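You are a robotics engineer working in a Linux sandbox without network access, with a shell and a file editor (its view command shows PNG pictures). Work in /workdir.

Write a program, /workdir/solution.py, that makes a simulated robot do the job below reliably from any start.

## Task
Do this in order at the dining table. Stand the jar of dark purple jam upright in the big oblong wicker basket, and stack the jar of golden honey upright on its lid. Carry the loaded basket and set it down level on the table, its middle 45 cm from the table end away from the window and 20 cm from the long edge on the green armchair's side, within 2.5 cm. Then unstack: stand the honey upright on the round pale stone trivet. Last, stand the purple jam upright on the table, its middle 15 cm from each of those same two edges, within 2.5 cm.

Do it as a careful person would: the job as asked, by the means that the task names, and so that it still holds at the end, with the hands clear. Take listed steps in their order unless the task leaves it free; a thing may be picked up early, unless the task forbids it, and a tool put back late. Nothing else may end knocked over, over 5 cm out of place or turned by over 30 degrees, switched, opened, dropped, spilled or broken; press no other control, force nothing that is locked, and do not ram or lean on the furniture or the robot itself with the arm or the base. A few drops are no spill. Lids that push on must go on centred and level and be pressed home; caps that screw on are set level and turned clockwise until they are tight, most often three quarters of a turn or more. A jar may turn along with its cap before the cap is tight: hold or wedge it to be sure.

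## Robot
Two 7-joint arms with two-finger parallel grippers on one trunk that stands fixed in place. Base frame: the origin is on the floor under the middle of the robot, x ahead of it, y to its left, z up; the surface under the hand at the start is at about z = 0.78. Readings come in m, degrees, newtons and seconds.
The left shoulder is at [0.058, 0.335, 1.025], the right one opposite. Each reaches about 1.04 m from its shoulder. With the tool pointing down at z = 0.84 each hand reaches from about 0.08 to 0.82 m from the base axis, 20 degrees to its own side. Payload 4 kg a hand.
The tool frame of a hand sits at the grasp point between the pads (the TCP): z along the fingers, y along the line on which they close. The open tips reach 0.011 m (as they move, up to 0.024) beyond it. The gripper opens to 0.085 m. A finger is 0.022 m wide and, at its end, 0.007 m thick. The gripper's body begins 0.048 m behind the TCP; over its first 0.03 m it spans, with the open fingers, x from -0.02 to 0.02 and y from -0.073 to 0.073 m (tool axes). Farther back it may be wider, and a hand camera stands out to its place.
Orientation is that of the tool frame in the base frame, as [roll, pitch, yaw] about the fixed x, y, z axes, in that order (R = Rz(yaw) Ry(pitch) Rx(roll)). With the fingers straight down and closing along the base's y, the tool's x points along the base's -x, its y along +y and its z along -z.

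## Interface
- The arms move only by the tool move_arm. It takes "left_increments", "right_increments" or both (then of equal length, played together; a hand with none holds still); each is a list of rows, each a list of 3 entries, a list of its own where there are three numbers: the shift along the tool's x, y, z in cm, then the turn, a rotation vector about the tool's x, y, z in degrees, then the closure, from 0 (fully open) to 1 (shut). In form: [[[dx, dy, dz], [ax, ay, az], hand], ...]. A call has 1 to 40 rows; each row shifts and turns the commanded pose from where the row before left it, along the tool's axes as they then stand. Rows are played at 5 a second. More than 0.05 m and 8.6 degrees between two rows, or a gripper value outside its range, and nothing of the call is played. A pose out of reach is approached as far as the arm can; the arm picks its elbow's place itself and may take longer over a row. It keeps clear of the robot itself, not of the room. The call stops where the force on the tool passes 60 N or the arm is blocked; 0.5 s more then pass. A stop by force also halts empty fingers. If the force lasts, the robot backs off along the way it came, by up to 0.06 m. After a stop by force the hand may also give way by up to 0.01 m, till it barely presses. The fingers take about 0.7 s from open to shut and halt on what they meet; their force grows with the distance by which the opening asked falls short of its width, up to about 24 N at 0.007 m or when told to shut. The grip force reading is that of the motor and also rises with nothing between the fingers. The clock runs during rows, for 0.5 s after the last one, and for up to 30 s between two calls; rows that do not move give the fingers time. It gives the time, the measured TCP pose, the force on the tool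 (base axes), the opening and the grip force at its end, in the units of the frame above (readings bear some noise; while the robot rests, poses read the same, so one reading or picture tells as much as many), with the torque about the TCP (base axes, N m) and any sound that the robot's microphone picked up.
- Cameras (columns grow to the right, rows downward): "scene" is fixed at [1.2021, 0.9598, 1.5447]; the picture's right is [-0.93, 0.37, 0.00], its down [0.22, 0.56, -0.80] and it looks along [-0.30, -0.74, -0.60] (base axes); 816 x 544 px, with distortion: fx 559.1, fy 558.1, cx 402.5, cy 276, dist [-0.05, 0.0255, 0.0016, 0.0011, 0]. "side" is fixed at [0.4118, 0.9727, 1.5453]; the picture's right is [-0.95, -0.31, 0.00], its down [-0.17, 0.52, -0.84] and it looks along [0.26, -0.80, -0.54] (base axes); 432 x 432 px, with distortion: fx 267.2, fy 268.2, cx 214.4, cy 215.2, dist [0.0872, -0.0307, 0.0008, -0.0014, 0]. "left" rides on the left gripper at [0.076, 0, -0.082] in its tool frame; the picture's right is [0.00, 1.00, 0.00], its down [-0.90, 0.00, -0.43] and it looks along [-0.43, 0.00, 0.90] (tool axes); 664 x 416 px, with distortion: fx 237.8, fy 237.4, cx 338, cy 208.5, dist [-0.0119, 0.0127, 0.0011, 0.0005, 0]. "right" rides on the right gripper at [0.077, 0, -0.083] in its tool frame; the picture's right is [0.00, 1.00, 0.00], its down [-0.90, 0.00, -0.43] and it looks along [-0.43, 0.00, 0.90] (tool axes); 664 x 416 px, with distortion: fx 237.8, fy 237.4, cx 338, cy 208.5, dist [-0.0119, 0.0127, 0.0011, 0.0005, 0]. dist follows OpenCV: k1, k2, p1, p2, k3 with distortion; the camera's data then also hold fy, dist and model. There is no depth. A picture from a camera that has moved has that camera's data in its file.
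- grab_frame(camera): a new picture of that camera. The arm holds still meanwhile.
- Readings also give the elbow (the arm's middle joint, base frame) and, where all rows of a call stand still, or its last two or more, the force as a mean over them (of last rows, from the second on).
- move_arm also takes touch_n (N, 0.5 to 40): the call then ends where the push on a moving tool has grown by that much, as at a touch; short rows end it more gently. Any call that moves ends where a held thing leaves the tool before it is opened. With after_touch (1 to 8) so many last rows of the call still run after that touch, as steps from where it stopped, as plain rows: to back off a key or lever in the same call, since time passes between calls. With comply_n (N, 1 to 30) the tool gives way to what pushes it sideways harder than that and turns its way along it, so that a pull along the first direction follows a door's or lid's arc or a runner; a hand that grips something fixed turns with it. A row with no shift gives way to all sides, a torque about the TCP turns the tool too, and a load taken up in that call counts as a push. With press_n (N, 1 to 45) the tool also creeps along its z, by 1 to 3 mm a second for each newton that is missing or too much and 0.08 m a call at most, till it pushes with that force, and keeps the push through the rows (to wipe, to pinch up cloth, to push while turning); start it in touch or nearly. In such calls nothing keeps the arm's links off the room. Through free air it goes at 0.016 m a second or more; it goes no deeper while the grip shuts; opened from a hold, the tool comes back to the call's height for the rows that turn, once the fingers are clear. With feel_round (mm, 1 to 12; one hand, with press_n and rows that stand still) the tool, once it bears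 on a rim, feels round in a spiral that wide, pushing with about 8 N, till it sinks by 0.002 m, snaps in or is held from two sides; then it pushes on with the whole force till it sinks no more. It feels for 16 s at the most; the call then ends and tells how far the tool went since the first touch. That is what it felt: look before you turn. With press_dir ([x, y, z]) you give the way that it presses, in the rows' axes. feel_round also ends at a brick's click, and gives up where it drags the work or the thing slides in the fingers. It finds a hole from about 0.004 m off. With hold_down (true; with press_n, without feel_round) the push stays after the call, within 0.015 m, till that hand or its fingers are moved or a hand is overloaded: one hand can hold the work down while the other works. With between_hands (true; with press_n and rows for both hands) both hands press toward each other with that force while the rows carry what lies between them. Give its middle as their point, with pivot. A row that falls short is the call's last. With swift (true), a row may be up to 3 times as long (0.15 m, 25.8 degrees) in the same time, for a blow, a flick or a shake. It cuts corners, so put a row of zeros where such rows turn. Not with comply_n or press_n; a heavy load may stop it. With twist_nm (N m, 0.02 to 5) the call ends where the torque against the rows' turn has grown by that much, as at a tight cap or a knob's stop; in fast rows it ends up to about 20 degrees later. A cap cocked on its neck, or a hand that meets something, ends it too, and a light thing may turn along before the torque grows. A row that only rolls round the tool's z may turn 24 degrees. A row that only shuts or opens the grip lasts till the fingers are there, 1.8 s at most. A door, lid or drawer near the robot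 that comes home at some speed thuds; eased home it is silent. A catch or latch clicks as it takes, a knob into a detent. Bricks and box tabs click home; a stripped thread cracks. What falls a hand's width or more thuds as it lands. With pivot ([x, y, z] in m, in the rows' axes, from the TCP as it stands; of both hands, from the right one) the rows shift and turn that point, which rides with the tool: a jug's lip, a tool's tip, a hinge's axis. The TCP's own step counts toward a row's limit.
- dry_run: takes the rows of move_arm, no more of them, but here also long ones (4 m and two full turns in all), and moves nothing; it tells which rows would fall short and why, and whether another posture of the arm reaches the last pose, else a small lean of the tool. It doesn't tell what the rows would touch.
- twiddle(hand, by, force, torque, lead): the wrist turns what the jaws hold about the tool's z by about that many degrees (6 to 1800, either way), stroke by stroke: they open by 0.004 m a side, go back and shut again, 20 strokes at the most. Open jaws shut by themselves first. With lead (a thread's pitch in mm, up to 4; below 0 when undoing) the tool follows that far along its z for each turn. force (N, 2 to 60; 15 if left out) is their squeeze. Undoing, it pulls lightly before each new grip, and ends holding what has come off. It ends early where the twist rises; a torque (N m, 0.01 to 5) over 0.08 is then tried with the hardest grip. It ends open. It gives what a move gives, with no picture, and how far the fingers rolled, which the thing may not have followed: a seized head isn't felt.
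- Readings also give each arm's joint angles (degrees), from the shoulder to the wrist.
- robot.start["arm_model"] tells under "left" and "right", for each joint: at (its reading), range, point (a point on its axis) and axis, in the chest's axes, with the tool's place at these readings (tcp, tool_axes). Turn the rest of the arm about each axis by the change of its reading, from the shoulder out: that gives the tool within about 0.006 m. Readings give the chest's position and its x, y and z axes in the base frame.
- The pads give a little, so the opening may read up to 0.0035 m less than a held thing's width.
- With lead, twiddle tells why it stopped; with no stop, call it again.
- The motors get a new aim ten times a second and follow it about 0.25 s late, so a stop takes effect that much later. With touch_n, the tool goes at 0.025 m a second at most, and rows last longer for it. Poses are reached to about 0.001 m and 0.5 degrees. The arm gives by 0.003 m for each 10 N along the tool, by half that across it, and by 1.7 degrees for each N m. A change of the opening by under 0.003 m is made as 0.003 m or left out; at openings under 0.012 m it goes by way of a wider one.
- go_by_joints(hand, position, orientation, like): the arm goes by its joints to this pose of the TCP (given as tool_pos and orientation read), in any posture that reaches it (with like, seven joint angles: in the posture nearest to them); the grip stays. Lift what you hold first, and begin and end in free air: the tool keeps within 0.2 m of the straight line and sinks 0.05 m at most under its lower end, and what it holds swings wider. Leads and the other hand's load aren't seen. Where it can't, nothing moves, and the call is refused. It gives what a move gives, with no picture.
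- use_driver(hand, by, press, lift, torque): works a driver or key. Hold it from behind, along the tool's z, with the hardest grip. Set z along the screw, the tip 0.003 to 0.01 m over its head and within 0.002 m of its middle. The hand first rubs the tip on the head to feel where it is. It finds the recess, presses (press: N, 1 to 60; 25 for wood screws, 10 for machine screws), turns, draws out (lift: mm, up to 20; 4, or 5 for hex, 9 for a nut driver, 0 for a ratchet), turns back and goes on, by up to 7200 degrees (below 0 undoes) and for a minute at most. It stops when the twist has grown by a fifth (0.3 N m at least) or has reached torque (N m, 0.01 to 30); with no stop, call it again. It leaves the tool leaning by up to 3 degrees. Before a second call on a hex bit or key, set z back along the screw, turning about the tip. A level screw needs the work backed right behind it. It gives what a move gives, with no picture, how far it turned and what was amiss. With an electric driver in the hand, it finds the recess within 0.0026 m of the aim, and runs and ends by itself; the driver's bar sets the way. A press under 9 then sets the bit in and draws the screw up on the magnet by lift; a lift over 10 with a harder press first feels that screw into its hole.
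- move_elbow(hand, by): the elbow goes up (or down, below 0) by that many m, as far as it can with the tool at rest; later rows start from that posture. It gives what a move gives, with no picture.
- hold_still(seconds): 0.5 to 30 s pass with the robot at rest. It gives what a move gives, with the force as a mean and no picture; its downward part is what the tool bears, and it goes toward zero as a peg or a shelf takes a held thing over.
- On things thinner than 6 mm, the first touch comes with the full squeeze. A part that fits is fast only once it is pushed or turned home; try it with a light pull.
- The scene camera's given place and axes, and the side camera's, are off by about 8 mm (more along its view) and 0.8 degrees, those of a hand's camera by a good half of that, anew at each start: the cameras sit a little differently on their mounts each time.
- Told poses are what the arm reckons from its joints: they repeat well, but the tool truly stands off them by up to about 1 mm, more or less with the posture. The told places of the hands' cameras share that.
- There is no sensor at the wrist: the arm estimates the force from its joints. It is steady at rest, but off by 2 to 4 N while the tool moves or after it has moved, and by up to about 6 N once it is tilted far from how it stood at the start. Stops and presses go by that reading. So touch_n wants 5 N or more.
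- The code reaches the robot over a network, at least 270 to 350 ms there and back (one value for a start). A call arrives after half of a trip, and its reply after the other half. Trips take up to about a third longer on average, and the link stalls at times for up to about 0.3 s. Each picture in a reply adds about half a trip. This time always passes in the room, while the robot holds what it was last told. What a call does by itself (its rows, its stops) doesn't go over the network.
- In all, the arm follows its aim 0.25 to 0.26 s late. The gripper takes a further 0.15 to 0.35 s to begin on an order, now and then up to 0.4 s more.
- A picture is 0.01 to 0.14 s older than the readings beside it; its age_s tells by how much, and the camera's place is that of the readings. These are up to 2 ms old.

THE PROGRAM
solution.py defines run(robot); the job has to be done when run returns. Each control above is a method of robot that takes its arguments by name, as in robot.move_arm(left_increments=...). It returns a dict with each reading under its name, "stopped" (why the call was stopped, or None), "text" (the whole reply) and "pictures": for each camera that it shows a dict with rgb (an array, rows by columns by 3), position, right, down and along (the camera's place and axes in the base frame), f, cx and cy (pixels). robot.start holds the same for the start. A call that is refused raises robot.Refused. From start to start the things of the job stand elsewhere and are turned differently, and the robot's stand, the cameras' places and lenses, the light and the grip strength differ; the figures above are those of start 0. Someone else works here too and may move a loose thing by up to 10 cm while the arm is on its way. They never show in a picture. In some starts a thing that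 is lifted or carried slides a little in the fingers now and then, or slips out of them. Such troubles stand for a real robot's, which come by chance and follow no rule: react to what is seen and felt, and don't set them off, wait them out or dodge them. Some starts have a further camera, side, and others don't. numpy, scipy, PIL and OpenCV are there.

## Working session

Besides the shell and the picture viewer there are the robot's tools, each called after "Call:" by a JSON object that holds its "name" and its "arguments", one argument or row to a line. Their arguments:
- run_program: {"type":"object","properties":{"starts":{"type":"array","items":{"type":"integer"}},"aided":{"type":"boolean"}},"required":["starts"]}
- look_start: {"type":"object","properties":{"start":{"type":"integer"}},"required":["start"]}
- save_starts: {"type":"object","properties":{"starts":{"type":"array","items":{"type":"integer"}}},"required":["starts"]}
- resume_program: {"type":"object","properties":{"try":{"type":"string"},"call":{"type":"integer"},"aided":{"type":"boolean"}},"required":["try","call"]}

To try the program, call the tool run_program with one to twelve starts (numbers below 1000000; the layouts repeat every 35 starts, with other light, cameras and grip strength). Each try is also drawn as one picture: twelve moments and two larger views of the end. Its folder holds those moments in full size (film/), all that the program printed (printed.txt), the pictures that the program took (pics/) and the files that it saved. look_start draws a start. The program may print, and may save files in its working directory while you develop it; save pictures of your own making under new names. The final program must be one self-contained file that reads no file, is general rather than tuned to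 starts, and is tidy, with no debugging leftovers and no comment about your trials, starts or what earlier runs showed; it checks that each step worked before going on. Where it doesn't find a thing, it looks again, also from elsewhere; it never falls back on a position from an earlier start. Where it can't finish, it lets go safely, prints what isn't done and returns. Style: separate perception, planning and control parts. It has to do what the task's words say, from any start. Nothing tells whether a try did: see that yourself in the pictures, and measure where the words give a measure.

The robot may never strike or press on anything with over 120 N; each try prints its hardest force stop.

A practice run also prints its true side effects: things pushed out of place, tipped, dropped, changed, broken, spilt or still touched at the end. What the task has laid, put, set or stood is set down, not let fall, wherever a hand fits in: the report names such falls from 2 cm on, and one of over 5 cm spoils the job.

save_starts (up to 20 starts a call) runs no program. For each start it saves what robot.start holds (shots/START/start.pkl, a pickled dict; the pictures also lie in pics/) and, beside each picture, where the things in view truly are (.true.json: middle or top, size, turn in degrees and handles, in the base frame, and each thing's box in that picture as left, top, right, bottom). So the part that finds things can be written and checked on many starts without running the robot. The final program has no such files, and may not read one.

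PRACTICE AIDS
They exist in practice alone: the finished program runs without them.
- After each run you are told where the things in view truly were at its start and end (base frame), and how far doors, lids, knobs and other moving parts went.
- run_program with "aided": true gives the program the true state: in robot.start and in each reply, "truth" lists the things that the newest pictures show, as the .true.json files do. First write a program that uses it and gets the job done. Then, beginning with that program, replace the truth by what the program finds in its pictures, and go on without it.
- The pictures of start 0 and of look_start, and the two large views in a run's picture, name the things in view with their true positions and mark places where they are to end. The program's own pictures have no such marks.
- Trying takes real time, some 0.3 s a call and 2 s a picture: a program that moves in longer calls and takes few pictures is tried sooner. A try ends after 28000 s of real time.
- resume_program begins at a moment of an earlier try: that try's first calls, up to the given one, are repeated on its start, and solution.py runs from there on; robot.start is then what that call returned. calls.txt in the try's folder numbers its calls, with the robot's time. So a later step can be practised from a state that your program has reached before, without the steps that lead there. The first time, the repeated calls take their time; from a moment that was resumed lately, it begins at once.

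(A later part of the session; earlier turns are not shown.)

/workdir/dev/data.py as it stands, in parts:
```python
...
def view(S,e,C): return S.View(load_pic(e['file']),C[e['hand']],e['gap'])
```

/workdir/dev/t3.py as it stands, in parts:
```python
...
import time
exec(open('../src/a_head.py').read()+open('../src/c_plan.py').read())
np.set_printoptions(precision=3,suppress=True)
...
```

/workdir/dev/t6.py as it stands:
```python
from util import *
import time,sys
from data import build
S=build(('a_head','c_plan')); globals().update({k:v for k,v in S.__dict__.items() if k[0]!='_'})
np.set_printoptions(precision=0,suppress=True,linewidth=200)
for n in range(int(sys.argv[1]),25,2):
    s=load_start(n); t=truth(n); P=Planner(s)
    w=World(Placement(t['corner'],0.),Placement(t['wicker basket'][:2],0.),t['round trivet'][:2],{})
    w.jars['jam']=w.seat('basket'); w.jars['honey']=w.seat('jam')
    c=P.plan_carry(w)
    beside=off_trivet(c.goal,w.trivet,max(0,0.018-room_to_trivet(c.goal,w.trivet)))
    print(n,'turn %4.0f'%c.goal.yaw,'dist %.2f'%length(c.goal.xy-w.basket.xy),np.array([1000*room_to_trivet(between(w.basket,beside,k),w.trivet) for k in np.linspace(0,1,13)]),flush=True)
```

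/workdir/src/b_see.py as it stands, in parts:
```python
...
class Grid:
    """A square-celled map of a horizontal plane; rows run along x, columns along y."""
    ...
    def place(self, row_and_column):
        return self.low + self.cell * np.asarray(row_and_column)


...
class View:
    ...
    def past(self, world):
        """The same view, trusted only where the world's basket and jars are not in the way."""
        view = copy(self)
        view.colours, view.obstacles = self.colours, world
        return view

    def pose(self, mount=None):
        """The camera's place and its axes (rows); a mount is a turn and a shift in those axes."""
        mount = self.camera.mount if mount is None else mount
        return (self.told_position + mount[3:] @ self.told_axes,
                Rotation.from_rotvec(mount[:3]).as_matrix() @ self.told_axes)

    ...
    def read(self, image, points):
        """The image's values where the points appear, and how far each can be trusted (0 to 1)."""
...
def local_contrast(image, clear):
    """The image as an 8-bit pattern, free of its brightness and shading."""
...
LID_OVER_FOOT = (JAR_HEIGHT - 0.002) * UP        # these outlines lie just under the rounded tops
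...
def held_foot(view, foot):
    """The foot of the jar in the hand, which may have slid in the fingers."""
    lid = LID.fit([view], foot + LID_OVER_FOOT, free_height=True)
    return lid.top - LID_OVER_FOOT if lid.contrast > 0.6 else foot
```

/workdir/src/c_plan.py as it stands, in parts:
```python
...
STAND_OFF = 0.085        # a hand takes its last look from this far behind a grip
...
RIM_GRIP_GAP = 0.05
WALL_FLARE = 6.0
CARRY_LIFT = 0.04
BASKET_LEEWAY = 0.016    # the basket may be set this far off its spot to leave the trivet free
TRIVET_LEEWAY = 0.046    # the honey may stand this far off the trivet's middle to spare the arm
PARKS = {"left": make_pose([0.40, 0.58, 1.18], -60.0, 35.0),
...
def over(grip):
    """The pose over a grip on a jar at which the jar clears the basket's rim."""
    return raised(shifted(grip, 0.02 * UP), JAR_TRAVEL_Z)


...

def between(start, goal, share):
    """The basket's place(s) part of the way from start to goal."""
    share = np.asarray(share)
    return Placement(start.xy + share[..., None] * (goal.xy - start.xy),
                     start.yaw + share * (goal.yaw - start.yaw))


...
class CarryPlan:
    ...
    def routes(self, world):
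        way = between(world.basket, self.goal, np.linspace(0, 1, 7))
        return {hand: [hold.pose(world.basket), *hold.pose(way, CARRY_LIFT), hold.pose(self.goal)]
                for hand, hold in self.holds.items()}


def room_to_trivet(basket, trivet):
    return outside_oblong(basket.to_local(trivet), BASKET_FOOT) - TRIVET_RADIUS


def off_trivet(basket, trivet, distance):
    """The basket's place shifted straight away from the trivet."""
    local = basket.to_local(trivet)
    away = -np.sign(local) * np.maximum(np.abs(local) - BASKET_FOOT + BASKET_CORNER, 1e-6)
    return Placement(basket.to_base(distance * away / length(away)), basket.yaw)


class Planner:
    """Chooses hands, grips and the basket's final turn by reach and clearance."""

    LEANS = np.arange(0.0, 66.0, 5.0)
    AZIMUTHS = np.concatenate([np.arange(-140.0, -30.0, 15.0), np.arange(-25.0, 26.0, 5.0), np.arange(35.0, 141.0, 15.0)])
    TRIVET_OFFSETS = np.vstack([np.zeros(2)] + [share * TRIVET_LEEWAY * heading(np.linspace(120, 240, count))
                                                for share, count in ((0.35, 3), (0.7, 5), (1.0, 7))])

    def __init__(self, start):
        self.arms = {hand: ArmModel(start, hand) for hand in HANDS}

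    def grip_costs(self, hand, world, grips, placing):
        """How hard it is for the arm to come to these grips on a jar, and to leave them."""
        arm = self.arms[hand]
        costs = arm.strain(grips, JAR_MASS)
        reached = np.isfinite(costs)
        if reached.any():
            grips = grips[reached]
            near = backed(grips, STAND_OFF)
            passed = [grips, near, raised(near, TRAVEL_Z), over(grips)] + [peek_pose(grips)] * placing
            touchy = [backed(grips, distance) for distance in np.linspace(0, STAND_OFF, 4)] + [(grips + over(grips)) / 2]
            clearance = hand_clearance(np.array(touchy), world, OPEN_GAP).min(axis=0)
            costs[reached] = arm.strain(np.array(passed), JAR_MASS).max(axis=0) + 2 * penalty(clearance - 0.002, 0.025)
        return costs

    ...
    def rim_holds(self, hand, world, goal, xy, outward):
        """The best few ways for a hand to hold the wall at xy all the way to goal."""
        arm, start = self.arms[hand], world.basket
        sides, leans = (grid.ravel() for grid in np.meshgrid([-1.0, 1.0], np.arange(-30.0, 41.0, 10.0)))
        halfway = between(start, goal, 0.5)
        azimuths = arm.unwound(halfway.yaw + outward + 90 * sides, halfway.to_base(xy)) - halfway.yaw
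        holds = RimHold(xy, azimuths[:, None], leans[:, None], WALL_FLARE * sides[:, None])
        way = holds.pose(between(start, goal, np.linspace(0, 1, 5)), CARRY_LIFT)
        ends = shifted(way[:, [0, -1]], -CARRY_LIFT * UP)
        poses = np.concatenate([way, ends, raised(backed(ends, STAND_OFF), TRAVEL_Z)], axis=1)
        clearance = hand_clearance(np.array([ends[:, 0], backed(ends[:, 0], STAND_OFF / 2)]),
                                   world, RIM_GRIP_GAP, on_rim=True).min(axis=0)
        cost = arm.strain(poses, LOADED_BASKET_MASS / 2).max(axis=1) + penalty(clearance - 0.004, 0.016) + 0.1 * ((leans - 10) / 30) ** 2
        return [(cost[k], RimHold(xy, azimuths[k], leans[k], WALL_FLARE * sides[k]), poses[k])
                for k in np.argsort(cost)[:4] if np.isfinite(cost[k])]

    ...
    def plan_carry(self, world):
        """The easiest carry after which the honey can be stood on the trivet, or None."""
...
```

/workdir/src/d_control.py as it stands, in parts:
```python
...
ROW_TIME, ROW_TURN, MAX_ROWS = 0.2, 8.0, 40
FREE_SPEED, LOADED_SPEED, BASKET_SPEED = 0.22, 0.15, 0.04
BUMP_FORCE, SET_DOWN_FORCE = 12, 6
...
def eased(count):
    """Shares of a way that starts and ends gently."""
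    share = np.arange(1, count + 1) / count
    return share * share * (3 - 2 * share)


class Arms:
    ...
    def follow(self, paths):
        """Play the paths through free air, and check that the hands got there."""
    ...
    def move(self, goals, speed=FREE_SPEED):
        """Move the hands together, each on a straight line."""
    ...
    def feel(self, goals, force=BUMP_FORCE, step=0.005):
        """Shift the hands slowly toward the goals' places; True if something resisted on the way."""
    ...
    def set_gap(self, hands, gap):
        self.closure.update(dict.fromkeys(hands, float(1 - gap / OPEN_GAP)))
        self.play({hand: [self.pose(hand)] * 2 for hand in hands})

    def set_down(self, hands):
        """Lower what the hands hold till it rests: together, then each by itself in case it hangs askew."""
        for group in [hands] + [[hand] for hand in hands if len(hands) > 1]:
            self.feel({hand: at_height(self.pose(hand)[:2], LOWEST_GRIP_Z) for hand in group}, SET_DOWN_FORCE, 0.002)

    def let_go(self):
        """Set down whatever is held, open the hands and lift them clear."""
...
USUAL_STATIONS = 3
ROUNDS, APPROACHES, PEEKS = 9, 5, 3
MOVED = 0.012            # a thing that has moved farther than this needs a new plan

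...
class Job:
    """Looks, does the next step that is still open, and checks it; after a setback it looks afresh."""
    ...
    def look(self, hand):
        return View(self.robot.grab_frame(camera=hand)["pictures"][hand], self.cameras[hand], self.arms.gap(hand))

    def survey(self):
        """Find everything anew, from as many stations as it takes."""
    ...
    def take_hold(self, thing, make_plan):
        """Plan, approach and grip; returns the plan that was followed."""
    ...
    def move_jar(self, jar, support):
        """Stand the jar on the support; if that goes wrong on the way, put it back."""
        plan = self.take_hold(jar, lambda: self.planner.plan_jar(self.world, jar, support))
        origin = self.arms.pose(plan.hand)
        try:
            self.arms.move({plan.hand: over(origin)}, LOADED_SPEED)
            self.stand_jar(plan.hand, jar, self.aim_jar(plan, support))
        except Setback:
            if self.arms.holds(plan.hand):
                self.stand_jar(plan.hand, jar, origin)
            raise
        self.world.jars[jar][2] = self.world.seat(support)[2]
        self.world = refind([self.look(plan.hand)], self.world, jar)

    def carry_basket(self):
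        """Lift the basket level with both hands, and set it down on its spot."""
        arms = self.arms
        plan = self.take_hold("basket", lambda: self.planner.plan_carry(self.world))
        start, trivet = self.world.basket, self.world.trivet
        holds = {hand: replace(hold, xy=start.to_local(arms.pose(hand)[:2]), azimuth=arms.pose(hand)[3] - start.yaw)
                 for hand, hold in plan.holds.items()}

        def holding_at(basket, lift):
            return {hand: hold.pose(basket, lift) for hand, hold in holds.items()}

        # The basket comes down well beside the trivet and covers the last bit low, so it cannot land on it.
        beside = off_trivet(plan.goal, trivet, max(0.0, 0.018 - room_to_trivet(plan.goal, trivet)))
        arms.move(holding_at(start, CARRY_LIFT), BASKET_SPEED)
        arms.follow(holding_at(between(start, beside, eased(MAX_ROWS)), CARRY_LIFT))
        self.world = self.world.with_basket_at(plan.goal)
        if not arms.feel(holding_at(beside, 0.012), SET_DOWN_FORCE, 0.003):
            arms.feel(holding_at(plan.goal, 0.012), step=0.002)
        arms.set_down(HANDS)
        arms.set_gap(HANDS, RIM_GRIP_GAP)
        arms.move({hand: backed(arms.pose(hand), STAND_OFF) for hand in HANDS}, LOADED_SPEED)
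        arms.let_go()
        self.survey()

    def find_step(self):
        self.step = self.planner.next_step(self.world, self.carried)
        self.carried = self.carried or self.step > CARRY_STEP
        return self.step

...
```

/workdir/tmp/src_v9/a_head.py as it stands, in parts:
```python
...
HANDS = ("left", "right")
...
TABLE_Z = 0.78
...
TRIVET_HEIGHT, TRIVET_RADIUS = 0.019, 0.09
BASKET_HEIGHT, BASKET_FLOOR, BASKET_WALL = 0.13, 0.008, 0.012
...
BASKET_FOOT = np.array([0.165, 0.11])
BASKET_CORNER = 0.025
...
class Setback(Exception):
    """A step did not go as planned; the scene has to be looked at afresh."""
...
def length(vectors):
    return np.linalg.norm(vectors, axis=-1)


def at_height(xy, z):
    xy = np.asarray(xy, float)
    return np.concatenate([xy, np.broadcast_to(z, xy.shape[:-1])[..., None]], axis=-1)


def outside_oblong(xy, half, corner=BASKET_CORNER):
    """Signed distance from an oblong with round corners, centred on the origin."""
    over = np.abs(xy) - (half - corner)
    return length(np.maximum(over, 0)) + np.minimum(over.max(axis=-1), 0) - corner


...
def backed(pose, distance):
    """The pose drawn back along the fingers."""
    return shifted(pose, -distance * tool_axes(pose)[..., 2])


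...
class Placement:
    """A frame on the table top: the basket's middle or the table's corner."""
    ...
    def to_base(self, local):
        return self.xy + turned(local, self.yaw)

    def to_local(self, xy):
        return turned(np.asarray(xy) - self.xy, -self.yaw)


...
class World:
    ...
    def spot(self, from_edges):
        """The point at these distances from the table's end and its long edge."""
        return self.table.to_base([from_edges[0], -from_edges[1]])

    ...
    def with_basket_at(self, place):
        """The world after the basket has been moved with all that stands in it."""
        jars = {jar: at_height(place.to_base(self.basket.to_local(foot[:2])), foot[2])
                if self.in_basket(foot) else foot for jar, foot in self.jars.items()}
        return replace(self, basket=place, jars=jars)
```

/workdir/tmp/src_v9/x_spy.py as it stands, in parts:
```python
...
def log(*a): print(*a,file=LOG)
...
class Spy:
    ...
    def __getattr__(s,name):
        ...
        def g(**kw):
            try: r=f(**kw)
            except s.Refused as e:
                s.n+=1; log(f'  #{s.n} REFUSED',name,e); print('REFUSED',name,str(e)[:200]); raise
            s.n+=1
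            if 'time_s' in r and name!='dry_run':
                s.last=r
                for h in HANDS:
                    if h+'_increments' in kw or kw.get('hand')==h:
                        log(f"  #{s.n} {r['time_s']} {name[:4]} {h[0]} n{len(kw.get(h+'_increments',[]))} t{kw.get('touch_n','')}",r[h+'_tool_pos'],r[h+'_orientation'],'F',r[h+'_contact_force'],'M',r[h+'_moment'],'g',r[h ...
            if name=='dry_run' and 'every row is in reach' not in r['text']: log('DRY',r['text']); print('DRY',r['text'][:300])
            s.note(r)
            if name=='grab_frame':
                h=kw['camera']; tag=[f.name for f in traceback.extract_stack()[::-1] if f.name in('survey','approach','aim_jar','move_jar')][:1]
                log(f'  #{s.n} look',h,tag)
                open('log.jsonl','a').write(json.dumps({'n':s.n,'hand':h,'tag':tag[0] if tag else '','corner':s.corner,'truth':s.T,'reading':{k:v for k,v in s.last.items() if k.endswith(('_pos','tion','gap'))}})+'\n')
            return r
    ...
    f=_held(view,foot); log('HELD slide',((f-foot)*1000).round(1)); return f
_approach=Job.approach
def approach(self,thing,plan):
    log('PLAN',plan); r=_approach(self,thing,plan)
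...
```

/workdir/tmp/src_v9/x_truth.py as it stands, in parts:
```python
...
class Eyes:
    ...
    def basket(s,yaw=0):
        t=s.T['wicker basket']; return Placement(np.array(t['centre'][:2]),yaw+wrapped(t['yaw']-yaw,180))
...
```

```bash
cd /workdir; python - <<'E'
def sub(f,a,b):
    s=open(f).read(); assert s.count(a)==1,(f,a,s.count(a)); open(f,'w').write(s.replace(a,b))
b,c,d='src/b_see.py','src/c_plan.py','src/d_control.py'
sub(b,'''    return lid.top - LID_OVER_FOOT if lid.contrast > 0.6 else foot
''','''    return lid.top - LID_OVER_FOOT if lid.contrast > 0.6 else foot


def floor_weave(view, basket, lift=0.0):
    """A map of the basket's woven floor, made from the view as if the basket were lifted this far."""
    grid = Grid(BASKET_WALL - BASKET_FOOT, BASKET_FOOT - BASKET_WALL, 0.0012)
    points = at_height(basket.to_base(grid.xy), TABLE_Z + BASKET_FLOOR + lift)
    grey, clear = view.read(view.rgb.mean(axis=2), points)
    return (local_contrast(grey, clear) - np.float32(128)) * clear


def basket_lift(view, basket, weave):
    """How far the held basket hangs over the table: the lift at which its weave has its true size."""
    lifts = np.arange(0.0, 0.06, 0.003)
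    scores = [cv2.matchTemplate(np.pad(floor_weave(view, basket, lift), 15), weave, cv2.TM_CCORR_NORMED).max()
              for lift in lifts]
    return lifts[np.argmax(scores)]
''')
sub(c,'''def between(start, goal, share):
    """The basket's place(s) part of the way from start to goal."""
    share = np.asarray(share)
    return Placement(start.xy + share[..., None] * (goal.xy - start.xy),
                     start.yaw + share * (goal.yaw - start.yaw))
''','''def room_to_trivet(basket, trivet):
    return outside_oblong(basket.to_local(trivet), BASKET_FOOT) - TRIVET_RADIUS


def off_trivet(basket, trivet, distance):
    """The basket's place(s) shifted straight away from the trivet."""
    local = basket.to_local(trivet)
    away = -np.sign(local) * np.maximum(np.abs(local) - BASKET_FOOT + BASKET_CORNER, 1e-6)
    return Placement(basket.to_base(away * (distance / length(away))[..., None]), basket.yaw)


def clear_of_trivet(basket, trivet, berth=TRIVET_BERTH):
    return off_trivet(basket, trivet, np.maximum(berth - room_to_trivet(basket, trivet), 0))


def on_the_way(world, goal, share):
    """The basket's place(s) part of the way to goal; the way leads round the trivet, not over it."""
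    start, share = world.basket, np.asarray(share)
    straight = Placement(start.xy + share[..., None] * (goal.xy - start.xy), start.yaw + share * (goal.yaw - start.yaw))
    berth = min(TRIVET_BERTH, room_to_trivet(start, world.trivet), room_to_trivet(goal, world.trivet))
    return clear_of_trivet(straight, world.trivet, berth)
''')
sub(c,'''def room_to_trivet(basket, trivet):
    return outside_oblong(basket.to_local(trivet), BASKET_FOOT) - TRIVET_RADIUS


def off_trivet(basket, trivet, distance):
    """The basket's place shifted straight away from the trivet."""
    local = basket.to_local(trivet)
    away = -np.sign(local) * np.maximum(np.abs(local) - BASKET_FOOT + BASKET_CORNER, 1e-6)
    return Placement(basket.to_base(distance * away / length(away)), basket.yaw)


class Planner''','''class Planner''')
sub(c,"way = between(world.basket, self.goal, np.linspace(0, 1, 7))","way = on_the_way(world, self.goal, np.linspace(0, 1, 7))")
sub(c,'''        arm, start = self.arms[hand], world.basket
''','''        arm = self.arms[hand]
''')
sub(c,"halfway = between(start, goal, 0.5)","halfway = on_the_way(world, goal, 0.5)")
sub(c,"holds.pose(between(start, goal, np.linspace(0, 1, 5)), CARRY_LIFT)","holds.pose(on_the_way(world, goal, np.linspace(0, 1, 5)), CARRY_LIFT)")
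sub(c,'''CARRY_LIFT = 0.04
''','''CARRY_LIFT = 0.04
TRIVET_BERTH = 0.018     # the carried basket keeps this far from the trivet
''')
s=open(d).read()
i,j=s.index("    def carry_basket(self):"),s.index("    def find_step(self):")
s=s[:i]+'''    def check_lift(self, basket, weaves):
        """Make sure that the basket, held at this place, has not slid down in the fingers."""
        if min(basket_lift(self.look(hand), basket, weave) for hand, weave in weaves.items()) < LEAST_LIFT:
            raise Setback("the basket has slid in the fingers and needs a new hold")

    def carry_basket(self):
        """Lift the basket level with both hands, and set it down on its spot."""
        arms = self.arms
        plan = self.take_hold("basket", lambda: self.planner.plan_carry(self.world))
        world, start = self.world, self.world.basket
        holds = {hand: replace(hold, xy=start.to_local(arms.pose(hand)[:2]), azimuth=arms.pose(hand)[3] - start.yaw)
                 for hand, hold in plan.holds.items()}
        weaves = {hand: floor_weave(self.look(hand).past(world), start) for hand in HANDS}

        def holding_at(basket, lift):
            return {hand: hold.pose(basket, lift) for hand, hold in holds.items()}

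        # The basket comes down well beside the trivet and covers the last bit low, so it cannot land on it.
        beside = clear_of_trivet(plan.goal, world.trivet)
        arms.move(holding_at(start, CARRY_LIFT), BASKET_SPEED)
        for leg in range(CARRY_LEGS):
            self.check_lift(on_the_way(world, beside, leg / CARRY_LEGS), weaves)
            arms.follow(holding_at(on_the_way(world, beside, (leg + eased(LEG_ROWS)) / CARRY_LEGS), CARRY_LIFT))
        if not arms.feel(holding_at(beside, 0.012), SET_DOWN_FORCE, 0.003):
            arms.feel(holding_at(plan.goal, 0.012), step=0.002)
        arms.set_down(HANDS)
        arms.set_gap(HANDS, RIM_GRIP_GAP)
        arms.move({hand: backed(arms.pose(hand), STAND_OFF) for hand in HANDS}, LOADED_SPEED)
        arms.let_go()
        self.world = world.with_basket_at(plan.goal)
        self.survey()

'''+s[j:]
open(d,'w').write(s)
sub(d,'''ROUNDS, APPROACHES, PEEKS = 9, 5, 3
''','''ROUNDS, APPROACHES, PEEKS = 12, 5, 3
CARRY_LEGS, LEG_ROWS = 3, 18
LEAST_LIFT = CARRY_LIFT / 2
''')
sub(d,"FREE_SPEED, LOADED_SPEED, BASKET_SPEED = 0.22, 0.15, 0.04","FREE_SPEED, LOADED_SPEED, LIFT_SPEED, BASKET_SPEED = 0.22, 0.15, 0.08, 0.04")
sub(d,"self.arms.move({plan.hand: over(origin)}, LOADED_SPEED)","self.arms.move({plan.hand: over(origin)}, LIFT_SPEED)")
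sub('src/x_spy.py',"_approach=Job.approach\n",'''_lift=basket_lift
def basket_lift(view,basket,weave):
    l=_lift(view,basket,weave); log('LIFT',round(l,3),'score %.2f'%cv2.matchTemplate(np.pad(floor_weave(view,basket,l),15),weave,cv2.TM_CCORR_NORMED).max(),'true',round(SPY.T['wicker basket'][2]-0.845,3),'tilt',SPY.T['wicker basket'][4]); return l
_approach=Job.approach
''')
sub('src/x_spy.py',"in('survey','approach','aim_jar','move_jar')","in('survey','approach','aim_jar','move_jar','carry_basket')")
E
grep -n "between(" src/*.py; cd dev; sed -i 's/between(w.basket,beside,k)/on_the_way(w,beside,k)/' t6.py; (python t6.py 0 > ../tmp/a.txt & python t6.py 1 > ../tmp/b.txt; wait); sort -n ../tmp/a.txt ../tmp/b.txt; sh mk.sh x_spy.py
```

```text
0 turn   45 dist 0.24 [104.  94.  88.  80.  69.  55.  37.  18.  18.  18.  18.  18.  18.]
1 turn    0 dist 0.33 [66. 59. 55. 51. 47. 43. 39. 35. 32. 34. 40. 51. 65.]
2 turn   38 dist 0.28 [65. 59. 57. 54. 47. 37. 24. 18. 18. 18. 28. 46. 69.]
3 turn  -68 dist 0.37 [267. 240. 215. 192. 170. 149. 130. 113.  96.  78.  60.  41.  23.]
4 turn   52 dist 0.34 [228. 210. 189. 163. 133. 101.  71.  45.  25.  18.  18.  18.  18.]
5 turn   38 dist 0.35 [247. 225. 206. 190. 174. 153. 130. 103.  76.  54.  37.  29.  30.]
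6 turn  -68 dist 0.45 [373. 338. 304. 272. 242. 213. 185. 159. 134. 111.  88.  66.  45.]
7 turn   45 dist 0.38 [211. 192. 171. 145. 115.  83.  53.  30.  18.  18.  27.  38.  43.]
8 turn   45 dist 0.33 [101.  81.  66.  56.  42.  24.  18.  18.  18.  18.  18.  18.  18.]
9 turn   38 dist 0.30 [86. 72. 62. 52. 40. 24. 18. 18. 18. 18. 18. 18. 18.]
10 turn   60 dist 0.35 [181. 163. 147. 126.  99.  67.  36.  18.  18.  18.  18.  19.  18.]
11 turn   45 dist 0.36 [229. 209. 193. 176. 154. 128.  99.  73.  53.  43.  42.  52.  67.]
12 turn   45 dist 0.41 [210. 187. 165. 138. 108.  73.  39.  18.  18.  18.  18.  18.  21.]
13 turn    0 dist 0.30 [274. 252. 231. 209. 188. 168. 149. 130. 113.  98.  85.  74.  65.]
14 turn   38 dist 0.35 [230. 208. 189. 173. 156. 137. 114.  88.  61.  38.  22.  18.  20.]
15 turn    0 dist 0.30 [55. 52. 48. 45. 42. 38. 35. 32. 31. 34. 41. 52. 65.]
16 turn   30 dist 0.29 [92. 81. 74. 70. 63. 54. 42. 28. 18. 18. 18. 26. 42.]
17 turn    0 dist 0.31 [155. 143. 132. 120. 108.  97.  85.  74.  65.  60.  58.  60.  65.]
18 turn   45 dist 0.33 [194. 177. 161. 142. 119.  92.  63.  37.  18.  18.  18.  18.  27.]
19 turn   82 dist 0.31 [236. 219. 204. 181. 151. 116.  85.  59.  41.  32.  32.  29.  18.]
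20 turn   68 dist 0.36 [239. 219. 200. 173. 140. 104.  72.  47.  30.  24.  28.  27.  18.]
21 turn   68 dist 0.44 [266. 236. 212. 189. 157. 119.  79.  45.  22.  18.  23.  25.  18.]
22 turn   45 dist 0.38 [194. 172. 154. 133. 107.  78.  46.  19.  18.  18.  18.  25.  34.]
23 turn  -68 dist 0.31 [208. 187. 167. 149. 132. 117. 104.  91.  80.  71.  62.  55.  50.]
24 turn  -68 dist 0.37 [272. 243. 216. 190. 166. 143. 122. 102.  84.  66.  50.  35.  19.]
1423 ../solution.py
```

Call:
{"name": "run_program", "arguments": {
  "starts": [46,39,70,78,79,48,50,52,57,59,82,88],
  "aided": true
}}

```text
start 46: the program ran to its end; ended at 395 s after 168 calls; force stops 0; side effects: none; picture: runs/011_start46/film.png
truly, at the start (base frame, m): jar of plum jam middle [0.503, 0.225, 0.827], turned -81.0 degrees; wicker basket top [0.426, -0.142, 0.788], turned 180.0 degrees; jar of honey middle [0.481, 0.077, 0.827], turned -6.0 degrees; wicker basket middle [0.426, -0.142, 0.845], turned 180.0 degrees; dining table top [0.85, 0.18, 0.78], turned 180.0 degrees; round trivet middle [0.894, 0.047, 0.79], turned 114.0 degrees; remote control power key middle [0.47, -0.34, 0.801], slid to -0.0 (shut 0.0, open 0.003); remote control middle [0.4, -0.34, 0.789], turned -90.0 degrees
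truly, at the end (base frame, m): jar of plum jam middle [0.328, 0.208, 0.827], turned -92.0 degrees; wicker basket top [0.631, 0.162, 0.788], turned -134.0 degrees; jar of honey middle [0.865, 0.04, 0.846], turned 26.0 degrees; wicker basket middle [0.631, 0.162, 0.845], turned -134.0 degrees; dining table top [0.85, 0.18, 0.78], turned 180.0 degrees; round trivet middle [0.894, 0.047, 0.79], turned 114.0 degrees; remote control power key middle [0.47, -0.34, 0.801], slid to -0.0 (shut 0.0, open 0.003); remote control middle [0.4, -0.34, 0.789], turned -90.0 degrees
truly, parts that move: remote control power key slides from 0 (shut) to 3 (open) mm: -0 at the start, -0 to -0 on the way, -0 at the end
The job is done.
real time 815 cpu 39 robot time 393.6

start 39: the program ran to its end; ended at 986 s after 354 calls; force stops 0; side effects: none; picture: runs/011_start39/film.png
truly, at the start (base frame, m): jar of plum jam middle [0.313, 0.234, 0.827], turned -34.0 degrees; wicker basket top [0.358, -0.041, 0.788], turned 180.0 degrees; jar of honey middle [0.571, 0.273, 0.827], turned 87.0 degrees; wicker basket middle [0.358, -0.041, 0.845], turned 180.0 degrees; dining table top [0.85, 0.18, 0.78], turned 180.0 degrees; round trivet middle [0.839, 0.078, 0.79], turned -124.0 degrees; remote control power key middle [0.47, -0.34, 0.801], slid to -0.0 (shut 0.0, open 0.003); remote control middle [0.4, -0.34, 0.789], turned -90.0 degrees
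truly, at the end (base frame, m): jar of plum jam middle [0.746, 0.229, 0.835], turned 29.0 degrees; wicker basket top [0.628, 0.16, 0.788], turned -121.0 degrees; jar of honey middle [0.84, 0.077, 0.846], turned 102.0 degrees; wicker basket middle [0.628, 0.16, 0.845], turned -121.0 degrees; dining table top [0.85, 0.18, 0.78], turned 180.0 degrees; round trivet middle [0.839, 0.078, 0.79], turned -124.0 degrees; remote control power key middle [0.47, -0.34, 0.801], slid to -0.0 (shut 0.0, open 0.003); remote control middle [0.4, -0.34, 0.789], turned -90.0 degrees
truly, parts that move: remote control power key slides from 0 (shut) to 3 (open) mm: -0 at the start, -0 to -0 on the way, -0 at the end
Setback: the jam met something on its way down
Setback: there is no safe way to move the jam
Setback: there is no safe way to move the jam
Setback: there is no safe way to move the jam
Setback: there is no safe way to move the jam
Setback: there is no safe way to move the jam
Setback: there is no safe way to move the jam
Setback: there is no safe way to move the jam
Setback: there is no safe way to move the jam
Setback: there is no safe way to move the jam
Setback: there is no safe way to move the jam
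Setback: there is no safe way to move the jam
Not done: the jam to its place on the table
real time 1801 cpu 91 robot time 985.5

start 70: the program ran to its end; ended at 397 s after 164 calls; force stops 0; side effects: none; picture: runs/011_start70/film.png
truly, at the start (base frame, m): jar of plum jam middle [0.471, 0.195, 0.827], turned -76.0 degrees; wicker basket top [0.577, -0.108, 0.788], turned 180.0 degrees; jar of honey middle [0.676, 0.205, 0.827], turned 46.0 degrees; wicker basket middle [0.577, -0.108, 0.845], turned 180.0 degrees; dining table top [0.9, 0.13, 0.78], turned 180.0 degrees; round trivet middle [0.924, 0.049, 0.79], turned 132.0 degrees
truly, at the end (base frame, m): jar of plum jam middle [0.378, 0.16, 0.827], turned -66.0 degrees; wicker basket top [0.679, 0.112, 0.788], turned -135.0 degrees; jar of honey middle [0.903, 0.008, 0.846], turned 68.0 degrees; wicker basket middle [0.679, 0.112, 0.845], turned -135.0 degrees; dining table top [0.9, 0.13, 0.78], turned 180.0 degrees; round trivet middle [0.924, 0.049, 0.79], turned 132.0 degrees; remote control power key middle [0.52, -0.39, 0.801], slid to -0.0 (shut 0.0, open 0.003); remote control middle [0.45, -0.39, 0.789], turned -90.0 degrees
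truly, parts that move: remote control power key slides from 0 (shut) to 3 (open) mm: -0 at the start, -0 to -0 on the way, -0 at the end
The job is done.
real time 814 cpu 32 robot time 396.2

start 78: the program ran to its end; ended at 407 s after 174 calls; force stops 0; side effects: none; picture: runs/011_start78/film.png
truly, at the start (base frame, m): jar of plum jam middle [0.312, 0.132, 0.827], turned -145.0 degrees; wicker basket top [0.499, -0.145, 0.788], turned 180.0 degrees; jar of honey middle [0.746, 0.252, 0.827], turned 38.0 degrees; wicker basket middle [0.499, -0.145, 0.845], turned 180.0 degrees; dining table top [0.85, 0.18, 0.78], turned 180.0 degrees; round trivet middle [0.824, 0.051, 0.79], turned -50.0 degrees; remote control middle [0.4, -0.34, 0.789], turned -90.0 degrees
truly, at the end (base frame, m): jar of plum jam middle [0.329, 0.211, 0.827], turned -135.0 degrees; wicker basket top [0.627, 0.162, 0.788], turned -135.0 degrees; jar of honey middle [0.823, 0.033, 0.846], turned 48.0 degrees; wicker basket middle [0.627, 0.162, 0.845], turned -135.0 degrees; dining table top [0.85, 0.18, 0.78], turned 180.0 degrees; round trivet middle [0.824, 0.051, 0.79], turned -50.0 degrees; remote control power key middle [0.47, -0.34, 0.801], slid to -0.0 (shut 0.0, open 0.003); remote control middle [0.4, -0.34, 0.789], turned -90.0 degrees
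truly, parts that move: remote control power key slides from 0 (shut) to 3 (open) mm: -0 at the start, -0 to -0 on the way, -0 at the end
re-approach jam
The job is done.
real time 838 cpu 32 robot time 405.7

start 79: the program ran to its end; ended at 379 s after 162 calls; force stops 0; side effects: none; picture: runs/011_start79/film.png
truly, at the start (base frame, m): jar of plum jam middle [0.588, 0.318, 0.827], turned -82.0 degrees; wicker basket top [0.513, -0.117, 0.788], turned 180.0 degrees; jar of honey middle [0.528, 0.099, 0.827], turned -81.0 degrees; wicker basket middle [0.513, -0.117, 0.845], turned 180.0 degrees; dining table top [0.85, 0.18, 0.78], turned 180.0 degrees; round trivet middle [0.838, 0.047, 0.79], turned -110.0 degrees; remote control power key middle [0.47, -0.34, 0.801], slid to -0.0 (shut 0.0, open 0.003); remote control middle [0.4, -0.34, 0.789], turned -90.0 degrees
truly, at the end (base frame, m): jar of plum jam middle [0.329, 0.208, 0.827], turned -78.0 degrees; wicker basket top [0.632, 0.158, 0.788], turned -135.0 degrees; jar of honey middle [0.834, 0.03, 0.846], turned -50.0 degrees; wicker basket middle [0.632, 0.158, 0.845], turned -135.0 degrees; dining table top [0.85, 0.18, 0.78], turned 180.0 degrees; round trivet middle [0.838, 0.047, 0.79], turned -110.0 degrees; remote control power key middle [0.47, -0.34, 0.801], slid to -0.0 (shut 0.0, open 0.003); remote control middle [0.4, -0.34, 0.789], turned -90.0 degrees
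truly, parts that move: remote control power key slides from 0 (shut) to 3 (open) mm: -0 at the start, -0 to -0 on the way, -0 at the end
The job is done.
real time 791 cpu 33 robot time 377.7

start 48: the program ran to its end; ended at 395 s after 163 calls; force stops 0; side effects: none; picture: runs/011_start48/film.png
truly, at the start (base frame, m): jar of plum jam middle [0.426, 0.283, 0.827], turned 160.0 degrees; wicker basket top [0.371, 0.005, 0.788], turned 180.0 degrees; jar of honey middle [0.792, 0.11, 0.827], turned 66.0 degrees; wicker basket middle [0.371, 0.005, 0.845], turned 180.0 degrees; dining table top [0.85, 0.18, 0.78], turned 180.0 degrees; round trivet middle [0.9, -0.05, 0.79], turned 180.0 degrees; remote control power key middle [0.47, -0.34, 0.801], slid to -0.0 (shut 0.0, open 0.003); remote control middle [0.4, -0.34, 0.789], turned -90.0 degrees
truly, at the end (base frame, m): jar of plum jam middle [0.328, 0.211, 0.827], turned 126.0 degrees; wicker basket top [0.63, 0.16, 0.788], turned 180.0 degrees; jar of honey middle [0.883, -0.054, 0.846], turned 31.0 degrees; wicker basket middle [0.63, 0.16, 0.845], turned 180.0 degrees; dining table top [0.85, 0.18, 0.78], turned 180.0 degrees; round trivet middle [0.9, -0.05, 0.79], turned 180.0 degrees; remote control power key middle [0.47, -0.34, 0.801], slid to -0.0 (shut 0.0, open 0.003); remote control middle [0.4, -0.34, 0.789], turned -90.0 degrees
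truly, parts that move: remote control power key slides from 0 (shut) to 3 (open) mm: -0 at the start, -0 to -0 on the way, -0 at the end
The job is done.
real time 826 cpu 32 robot time 393.2

start 50: the program ran to its end; ended at 393 s after 165 calls; force stops 0; side effects: none; picture: runs/011_start50/film.png
truly, at the start (base frame, m): jar of plum jam middle [0.481, 0.116, 0.827], turned 27.0 degrees; wicker basket top [0.59, -0.085, 0.788], turned 180.0 degrees; jar of honey middle [0.628, 0.221, 0.827], turned 42.0 degrees; wicker basket middle [0.59, -0.085, 0.845], turned 180.0 degrees; dining table top [0.85, 0.23, 0.78], turned 180.0 degrees; round trivet middle [0.9, 0.0, 0.79], turned 180.0 degrees; remote control middle [0.4, -0.29, 0.789], turned -90.0 degrees; remote control power key middle [0.47, -0.29, 0.801], slid to -0.0 (shut 0.0, open 0.003)
truly, at the end (base frame, m): jar of plum jam middle [0.328, 0.259, 0.827], turned 30.0 degrees; wicker basket top [0.629, 0.211, 0.788], turned 180.0 degrees; jar of honey middle [0.881, -0.01, 0.846], turned -3.0 degrees; wicker basket middle [0.629, 0.211, 0.845], turned 180.0 degrees; dining table top [0.85, 0.23, 0.78], turned 180.0 degrees; round trivet middle [0.9, 0.0, 0.79], turned 180.0 degrees; remote control power key middle [0.47, -0.29, 0.801], slid to -0.0 (shut 0.0, open 0.003); remote control middle [0.4, -0.29, 0.789], turned -90.0 degrees
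truly, parts that move: remote control power key slides from 0 (shut) to 3 (open) mm: -0 at the start, -0 to -0 on the way, -0 at the end
The job is done.
real time 818 cpu 34 robot time 391.3

start 52: the program ran to its end; ended at 1127 s after 356 calls; force stops 0; side effects: preserve tipped; preserve was dropped, not set down; jar of honey was let fall 16 cm into its place; picture: runs/011_start52/film.png
truly, at the start (base frame, m): jar of plum jam middle [0.679, 0.312, 0.827], turned 70.0 degrees; wicker basket top [0.49, -0.111, 0.788], turned 180.0 degrees; jar of honey middle [0.77, 0.167, 0.827], turned 129.0 degrees; wicker basket middle [0.49, -0.111, 0.845], turned 180.0 degrees; dining table top [0.85, 0.18, 0.78], turned 180.0 degrees; round trivet middle [0.9, -0.05, 0.79], turned 180.0 degrees; remote control middle [0.4, -0.34, 0.789], turned -90.0 degrees; remote control power key middle [0.47, -0.34, 0.801], slid to -0.0 (shut 0.0, open 0.003)
truly, at the end (base frame, m): jar of plum jam middle [0.63, 0.157, 0.835], turned 29.0 degrees; wicker basket top [0.637, 0.155, 0.788], turned 179.0 degrees; jar of honey middle [0.736, 0.104, 0.821], turned 47.0 degrees; wicker basket middle [0.637, 0.155, 0.845], turned 179.0 degrees; dining table top [0.85, 0.18, 0.78], turned 180.0 degrees; round trivet middle [0.9, -0.05, 0.79], turned 180.0 degrees; remote control middle [0.4, -0.34, 0.789], turned -90.0 degrees
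truly, parts that move: remote control power key slides from 0 (shut) to 3 (open) mm: -0 at the start, -0 to -0 on the way, -0 at the end
Setback: stopped in row 6 (right hand): the held thing left the tool; the commanded pose is now the measured one
SURVEY FAILED 6 the second jar is not in sight
SURVEY FAILED 8 the second jar is not in sight
SURVEY FAILED 10 the second jar is not in sight
Setback: the second jar is not in sight
SURVEY FAILED 6 the second jar is not in sight
SURVEY FAILED 8 the second jar is not in sight
SURVEY FAILED 10 the second jar is not in sight
Setback: the second jar is not in sight
SURVEY FAILED 6 the second jar is not in sight
SURVEY FAILED 8 the second jar is not in sight
SURVEY FAILED 10 the second jar is not in sight
Setback: the second jar is not in sight
SURVEY FAILED 6 the second jar is not in sight
SURVEY FAILED 8 the second jar is not in sight
SURVEY FAILED 10 the second jar is not in sight
Setback: the second jar is not in sight
SURVEY FAILED 6 the second jar is not in sight
SURVEY FAILED 8 the second jar is not in sight
SURVEY FAILED 10 the second jar is not in sight
Setback: the second jar is not in sight
SURVEY FAILED 6 the second jar is not in sight
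SURVEY FAILED 8 the second jar is not in sight
SURVEY FAILED 10 the second jar is not in sight
Setback: the second jar is not in sight
SURVEY FAILED 6 the second jar is not in sight
SURVEY FAILED 8 the second jar is not in sight
SURVEY FAILED 10 the second jar is not in sight
Setback: the second jar is not in sight
SURVEY FAILED 6 the second jar is not in sight
SURVEY FAILED 8 the second jar is not in sight
SURVEY FAILED 10 the second jar is not in sight
Setback: the second jar is not in sight
SURVEY FAILED 6 the second jar is not in sight
SURVEY FAILED 8 the second jar is not in sight
SURVEY FAILED 10 the second jar is not in sight
Setback: the second jar is not in sight
SURVEY FAILED 6 the second jar is not in sight
SURVEY FAILED 8 the second jar is not in sight
SURVEY FAILED 10 the second jar is not in sight
Setback: the second jar is not in sight
SURVEY FAILED 6 the second jar is not in sight
SURVEY FAILED 8 the second jar is not in sight
SURVEY FAILED 10 the second jar is not in sight
Setback: the second jar is not in sight
Not done: the honey to its place on the trivet; the jam to its place on the table
real time 2068 cpu 243 robot time 1126.8

start 57: the program ran to its end; ended at 473 s after 196 calls; force stops 0; side effects: none; picture: runs/011_start57/film.png
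truly, at the start (base frame, m): jar of plum jam middle [0.609, 0.209, 0.827], turned -56.0 degrees; wicker basket top [0.389, -0.089, 0.788], turned 180.0 degrees; jar of honey middle [0.41, 0.126, 0.827], turned -114.0 degrees; wicker basket middle [0.389, -0.089, 0.845], turned 180.0 degrees; dining table top [0.85, 0.23, 0.78], turned 180.0 degrees; round trivet middle [0.827, 0.076, 0.79], turned -99.0 degrees; remote control middle [0.4, -0.29, 0.789], turned -90.0 degrees; remote control power key middle [0.47, -0.29, 0.801], slid to -0.0 (shut 0.0, open 0.003)
truly, at the end (base frame, m): jar of plum jam middle [0.33, 0.259, 0.827], turned -54.0 degrees; wicker basket top [0.632, 0.21, 0.788], turned -135.0 degrees; jar of honey middle [0.827, 0.077, 0.846], turned -97.0 degrees; wicker basket middle [0.632, 0.21, 0.845], turned -135.0 degrees; dining table top [0.85, 0.23, 0.78], turned 180.0 degrees; round trivet middle [0.827, 0.076, 0.79], turned -99.0 degrees; remote control power key middle [0.47, -0.29, 0.801], slid to -0.0 (shut 0.0, open 0.003); remote control middle [0.4, -0.29, 0.789], turned -90.0 degrees
truly, parts that move: remote control power key slides from 0 (shut) to 3 (open) mm: -0 at the start, -0 to -0 on the way, -0 at the end
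Setback: stopped in row 5 (left hand): the held thing left the tool; the commanded pose is now the measured one
The job is done.
real time 926 cpu 37 robot time 472.2

start 59: the program ran to its end; ended at 413 s after 176 calls; force stops 0; side effects: none; picture: runs/011_start59/film.png
truly, at the start (base frame, m): jar of plum jam middle [0.464, 0.063, 0.827], turned 93.0 degrees; wicker basket top [0.385, -0.111, 0.788], turned -180.0 degrees; jar of honey middle [0.658, 0.065, 0.827], turned 174.0 degrees; wicker basket middle [0.385, -0.111, 0.845], turned -180.0 degrees; dining table top [0.85, 0.18, 0.78], turned -180.0 degrees; round trivet middle [0.879, 0.131, 0.79], turned 47.0 degrees; remote control middle [0.4, -0.34, 0.789], turned -90.0 degrees; remote control power key middle [0.47, -0.34, 0.801], slid to -0.0 (shut 0.0, open 0.003)
truly, at the end (base frame, m): jar of plum jam middle [0.33, 0.21, 0.827], turned -8.0 degrees; wicker basket top [0.629, 0.157, 0.788], turned 113.0 degrees; jar of honey middle [0.873, 0.145, 0.846], turned 56.0 degrees; wicker basket middle [0.629, 0.157, 0.845], turned 113.0 degrees; dining table top [0.85, 0.18, 0.78], turned -180.0 degrees; round trivet middle [0.879, 0.131, 0.79], turned 47.0 degrees; remote control power key middle [0.47, -0.34, 0.801], slid to -0.0 (shut 0.0, open 0.003); remote control middle [0.4, -0.34, 0.789], turned -90.0 degrees
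truly, parts that move: remote control power key slides from 0 (shut) to 3 (open) mm: -0 at the start, -0 to -0 on the way, -0 at the end
re-approach jam
re-approach jam
The job is done.
real time 836 cpu 35 robot time 412.0

start 82: the program ran to its end; ended at 486 s after 206 calls; force stops 0; side effects: none; picture: runs/011_start82/film.png
truly, at the start (base frame, m): jar of plum jam middle [0.448, 0.108, 0.827], turned 145.0 degrees; wicker basket top [0.339, -0.132, 0.788], turned -180.0 degrees; jar of honey middle [0.805, 0.19, 0.827], turned 113.0 degrees; wicker basket middle [0.339, -0.132, 0.845], turned -180.0 degrees; dining table top [0.85, 0.18, 0.78], turned -180.0 degrees; round trivet middle [0.798, 0.016, 0.79], turned -178.0 degrees; remote control middle [0.4, -0.34, 0.789], turned -90.0 degrees; remote control power key middle [0.47, -0.34, 0.801], slid to -0.0 (shut 0.0, open 0.003)
truly, at the end (base frame, m): jar of plum jam middle [0.328, 0.207, 0.827], turned 154.0 degrees; wicker basket top [0.629, 0.16, 0.788], turned -134.0 degrees; jar of honey middle [0.795, 0.016, 0.846], turned 129.0 degrees; wicker basket middle [0.629, 0.16, 0.845], turned -134.0 degrees; dining table top [0.85, 0.18, 0.78], turned -180.0 degrees; round trivet middle [0.798, 0.016, 0.79], turned -178.0 degrees; remote control power key middle [0.47, -0.34, 0.801], slid to -0.0 (shut 0.0, open 0.003); remote control middle [0.4, -0.34, 0.789], turned -90.0 degrees
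truly, parts that move: remote control power key slides from 0 (shut) to 3 (open) mm: -0 at the start, -0 to -0 on the way, -0 at the end
Setback: the basket has slid in the fingers and needs a new hold
The job is done.
real time 1057 cpu 43 robot time 484.4

start 88: the program ran to its end; ended at 604 s after 249 calls; force stops 0; side effects: none; picture: runs/011_start88/film.png
truly, at the start (base frame, m): jar of plum jam middle [0.451, 0.272, 0.827], turned -112.0 degrees; wicker basket top [0.46, -0.091, 0.788], turned 180.0 degrees; jar of honey middle [0.562, 0.104, 0.827], turned 38.0 degrees; wicker basket middle [0.46, -0.091, 0.845], turned 180.0 degrees; dining table top [0.9, 0.18, 0.78], turned 180.0 degrees; round trivet middle [0.902, 0.061, 0.79], turned 100.0 degrees
truly, at the end (base frame, m): jar of plum jam middle [0.38, 0.211, 0.827], turned -61.0 degrees; wicker basket top [0.683, 0.158, 0.788], turned -133.0 degrees; jar of honey middle [0.87, 0.022, 0.846], turned 94.0 degrees; wicker basket middle [0.683, 0.158, 0.845], turned -133.0 degrees; dining table top [0.9, 0.18, 0.78], turned 180.0 degrees; round trivet middle [0.902, 0.061, 0.79], turned 100.0 degrees; remote control power key middle [0.52, -0.34, 0.801], slid to -0.0 (shut 0.0, open 0.003); remote control middle [0.45, -0.34, 0.789], turned -90.0 degrees
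truly, parts that move: remote control power key slides from 0 (shut) to 3 (open) mm: -0 at the start, -0 to -0 on the way, -0 at the end
Setback: the jam met something on its way down
The job is done.
real time 1239 cpu 46 robot time 602.7
```

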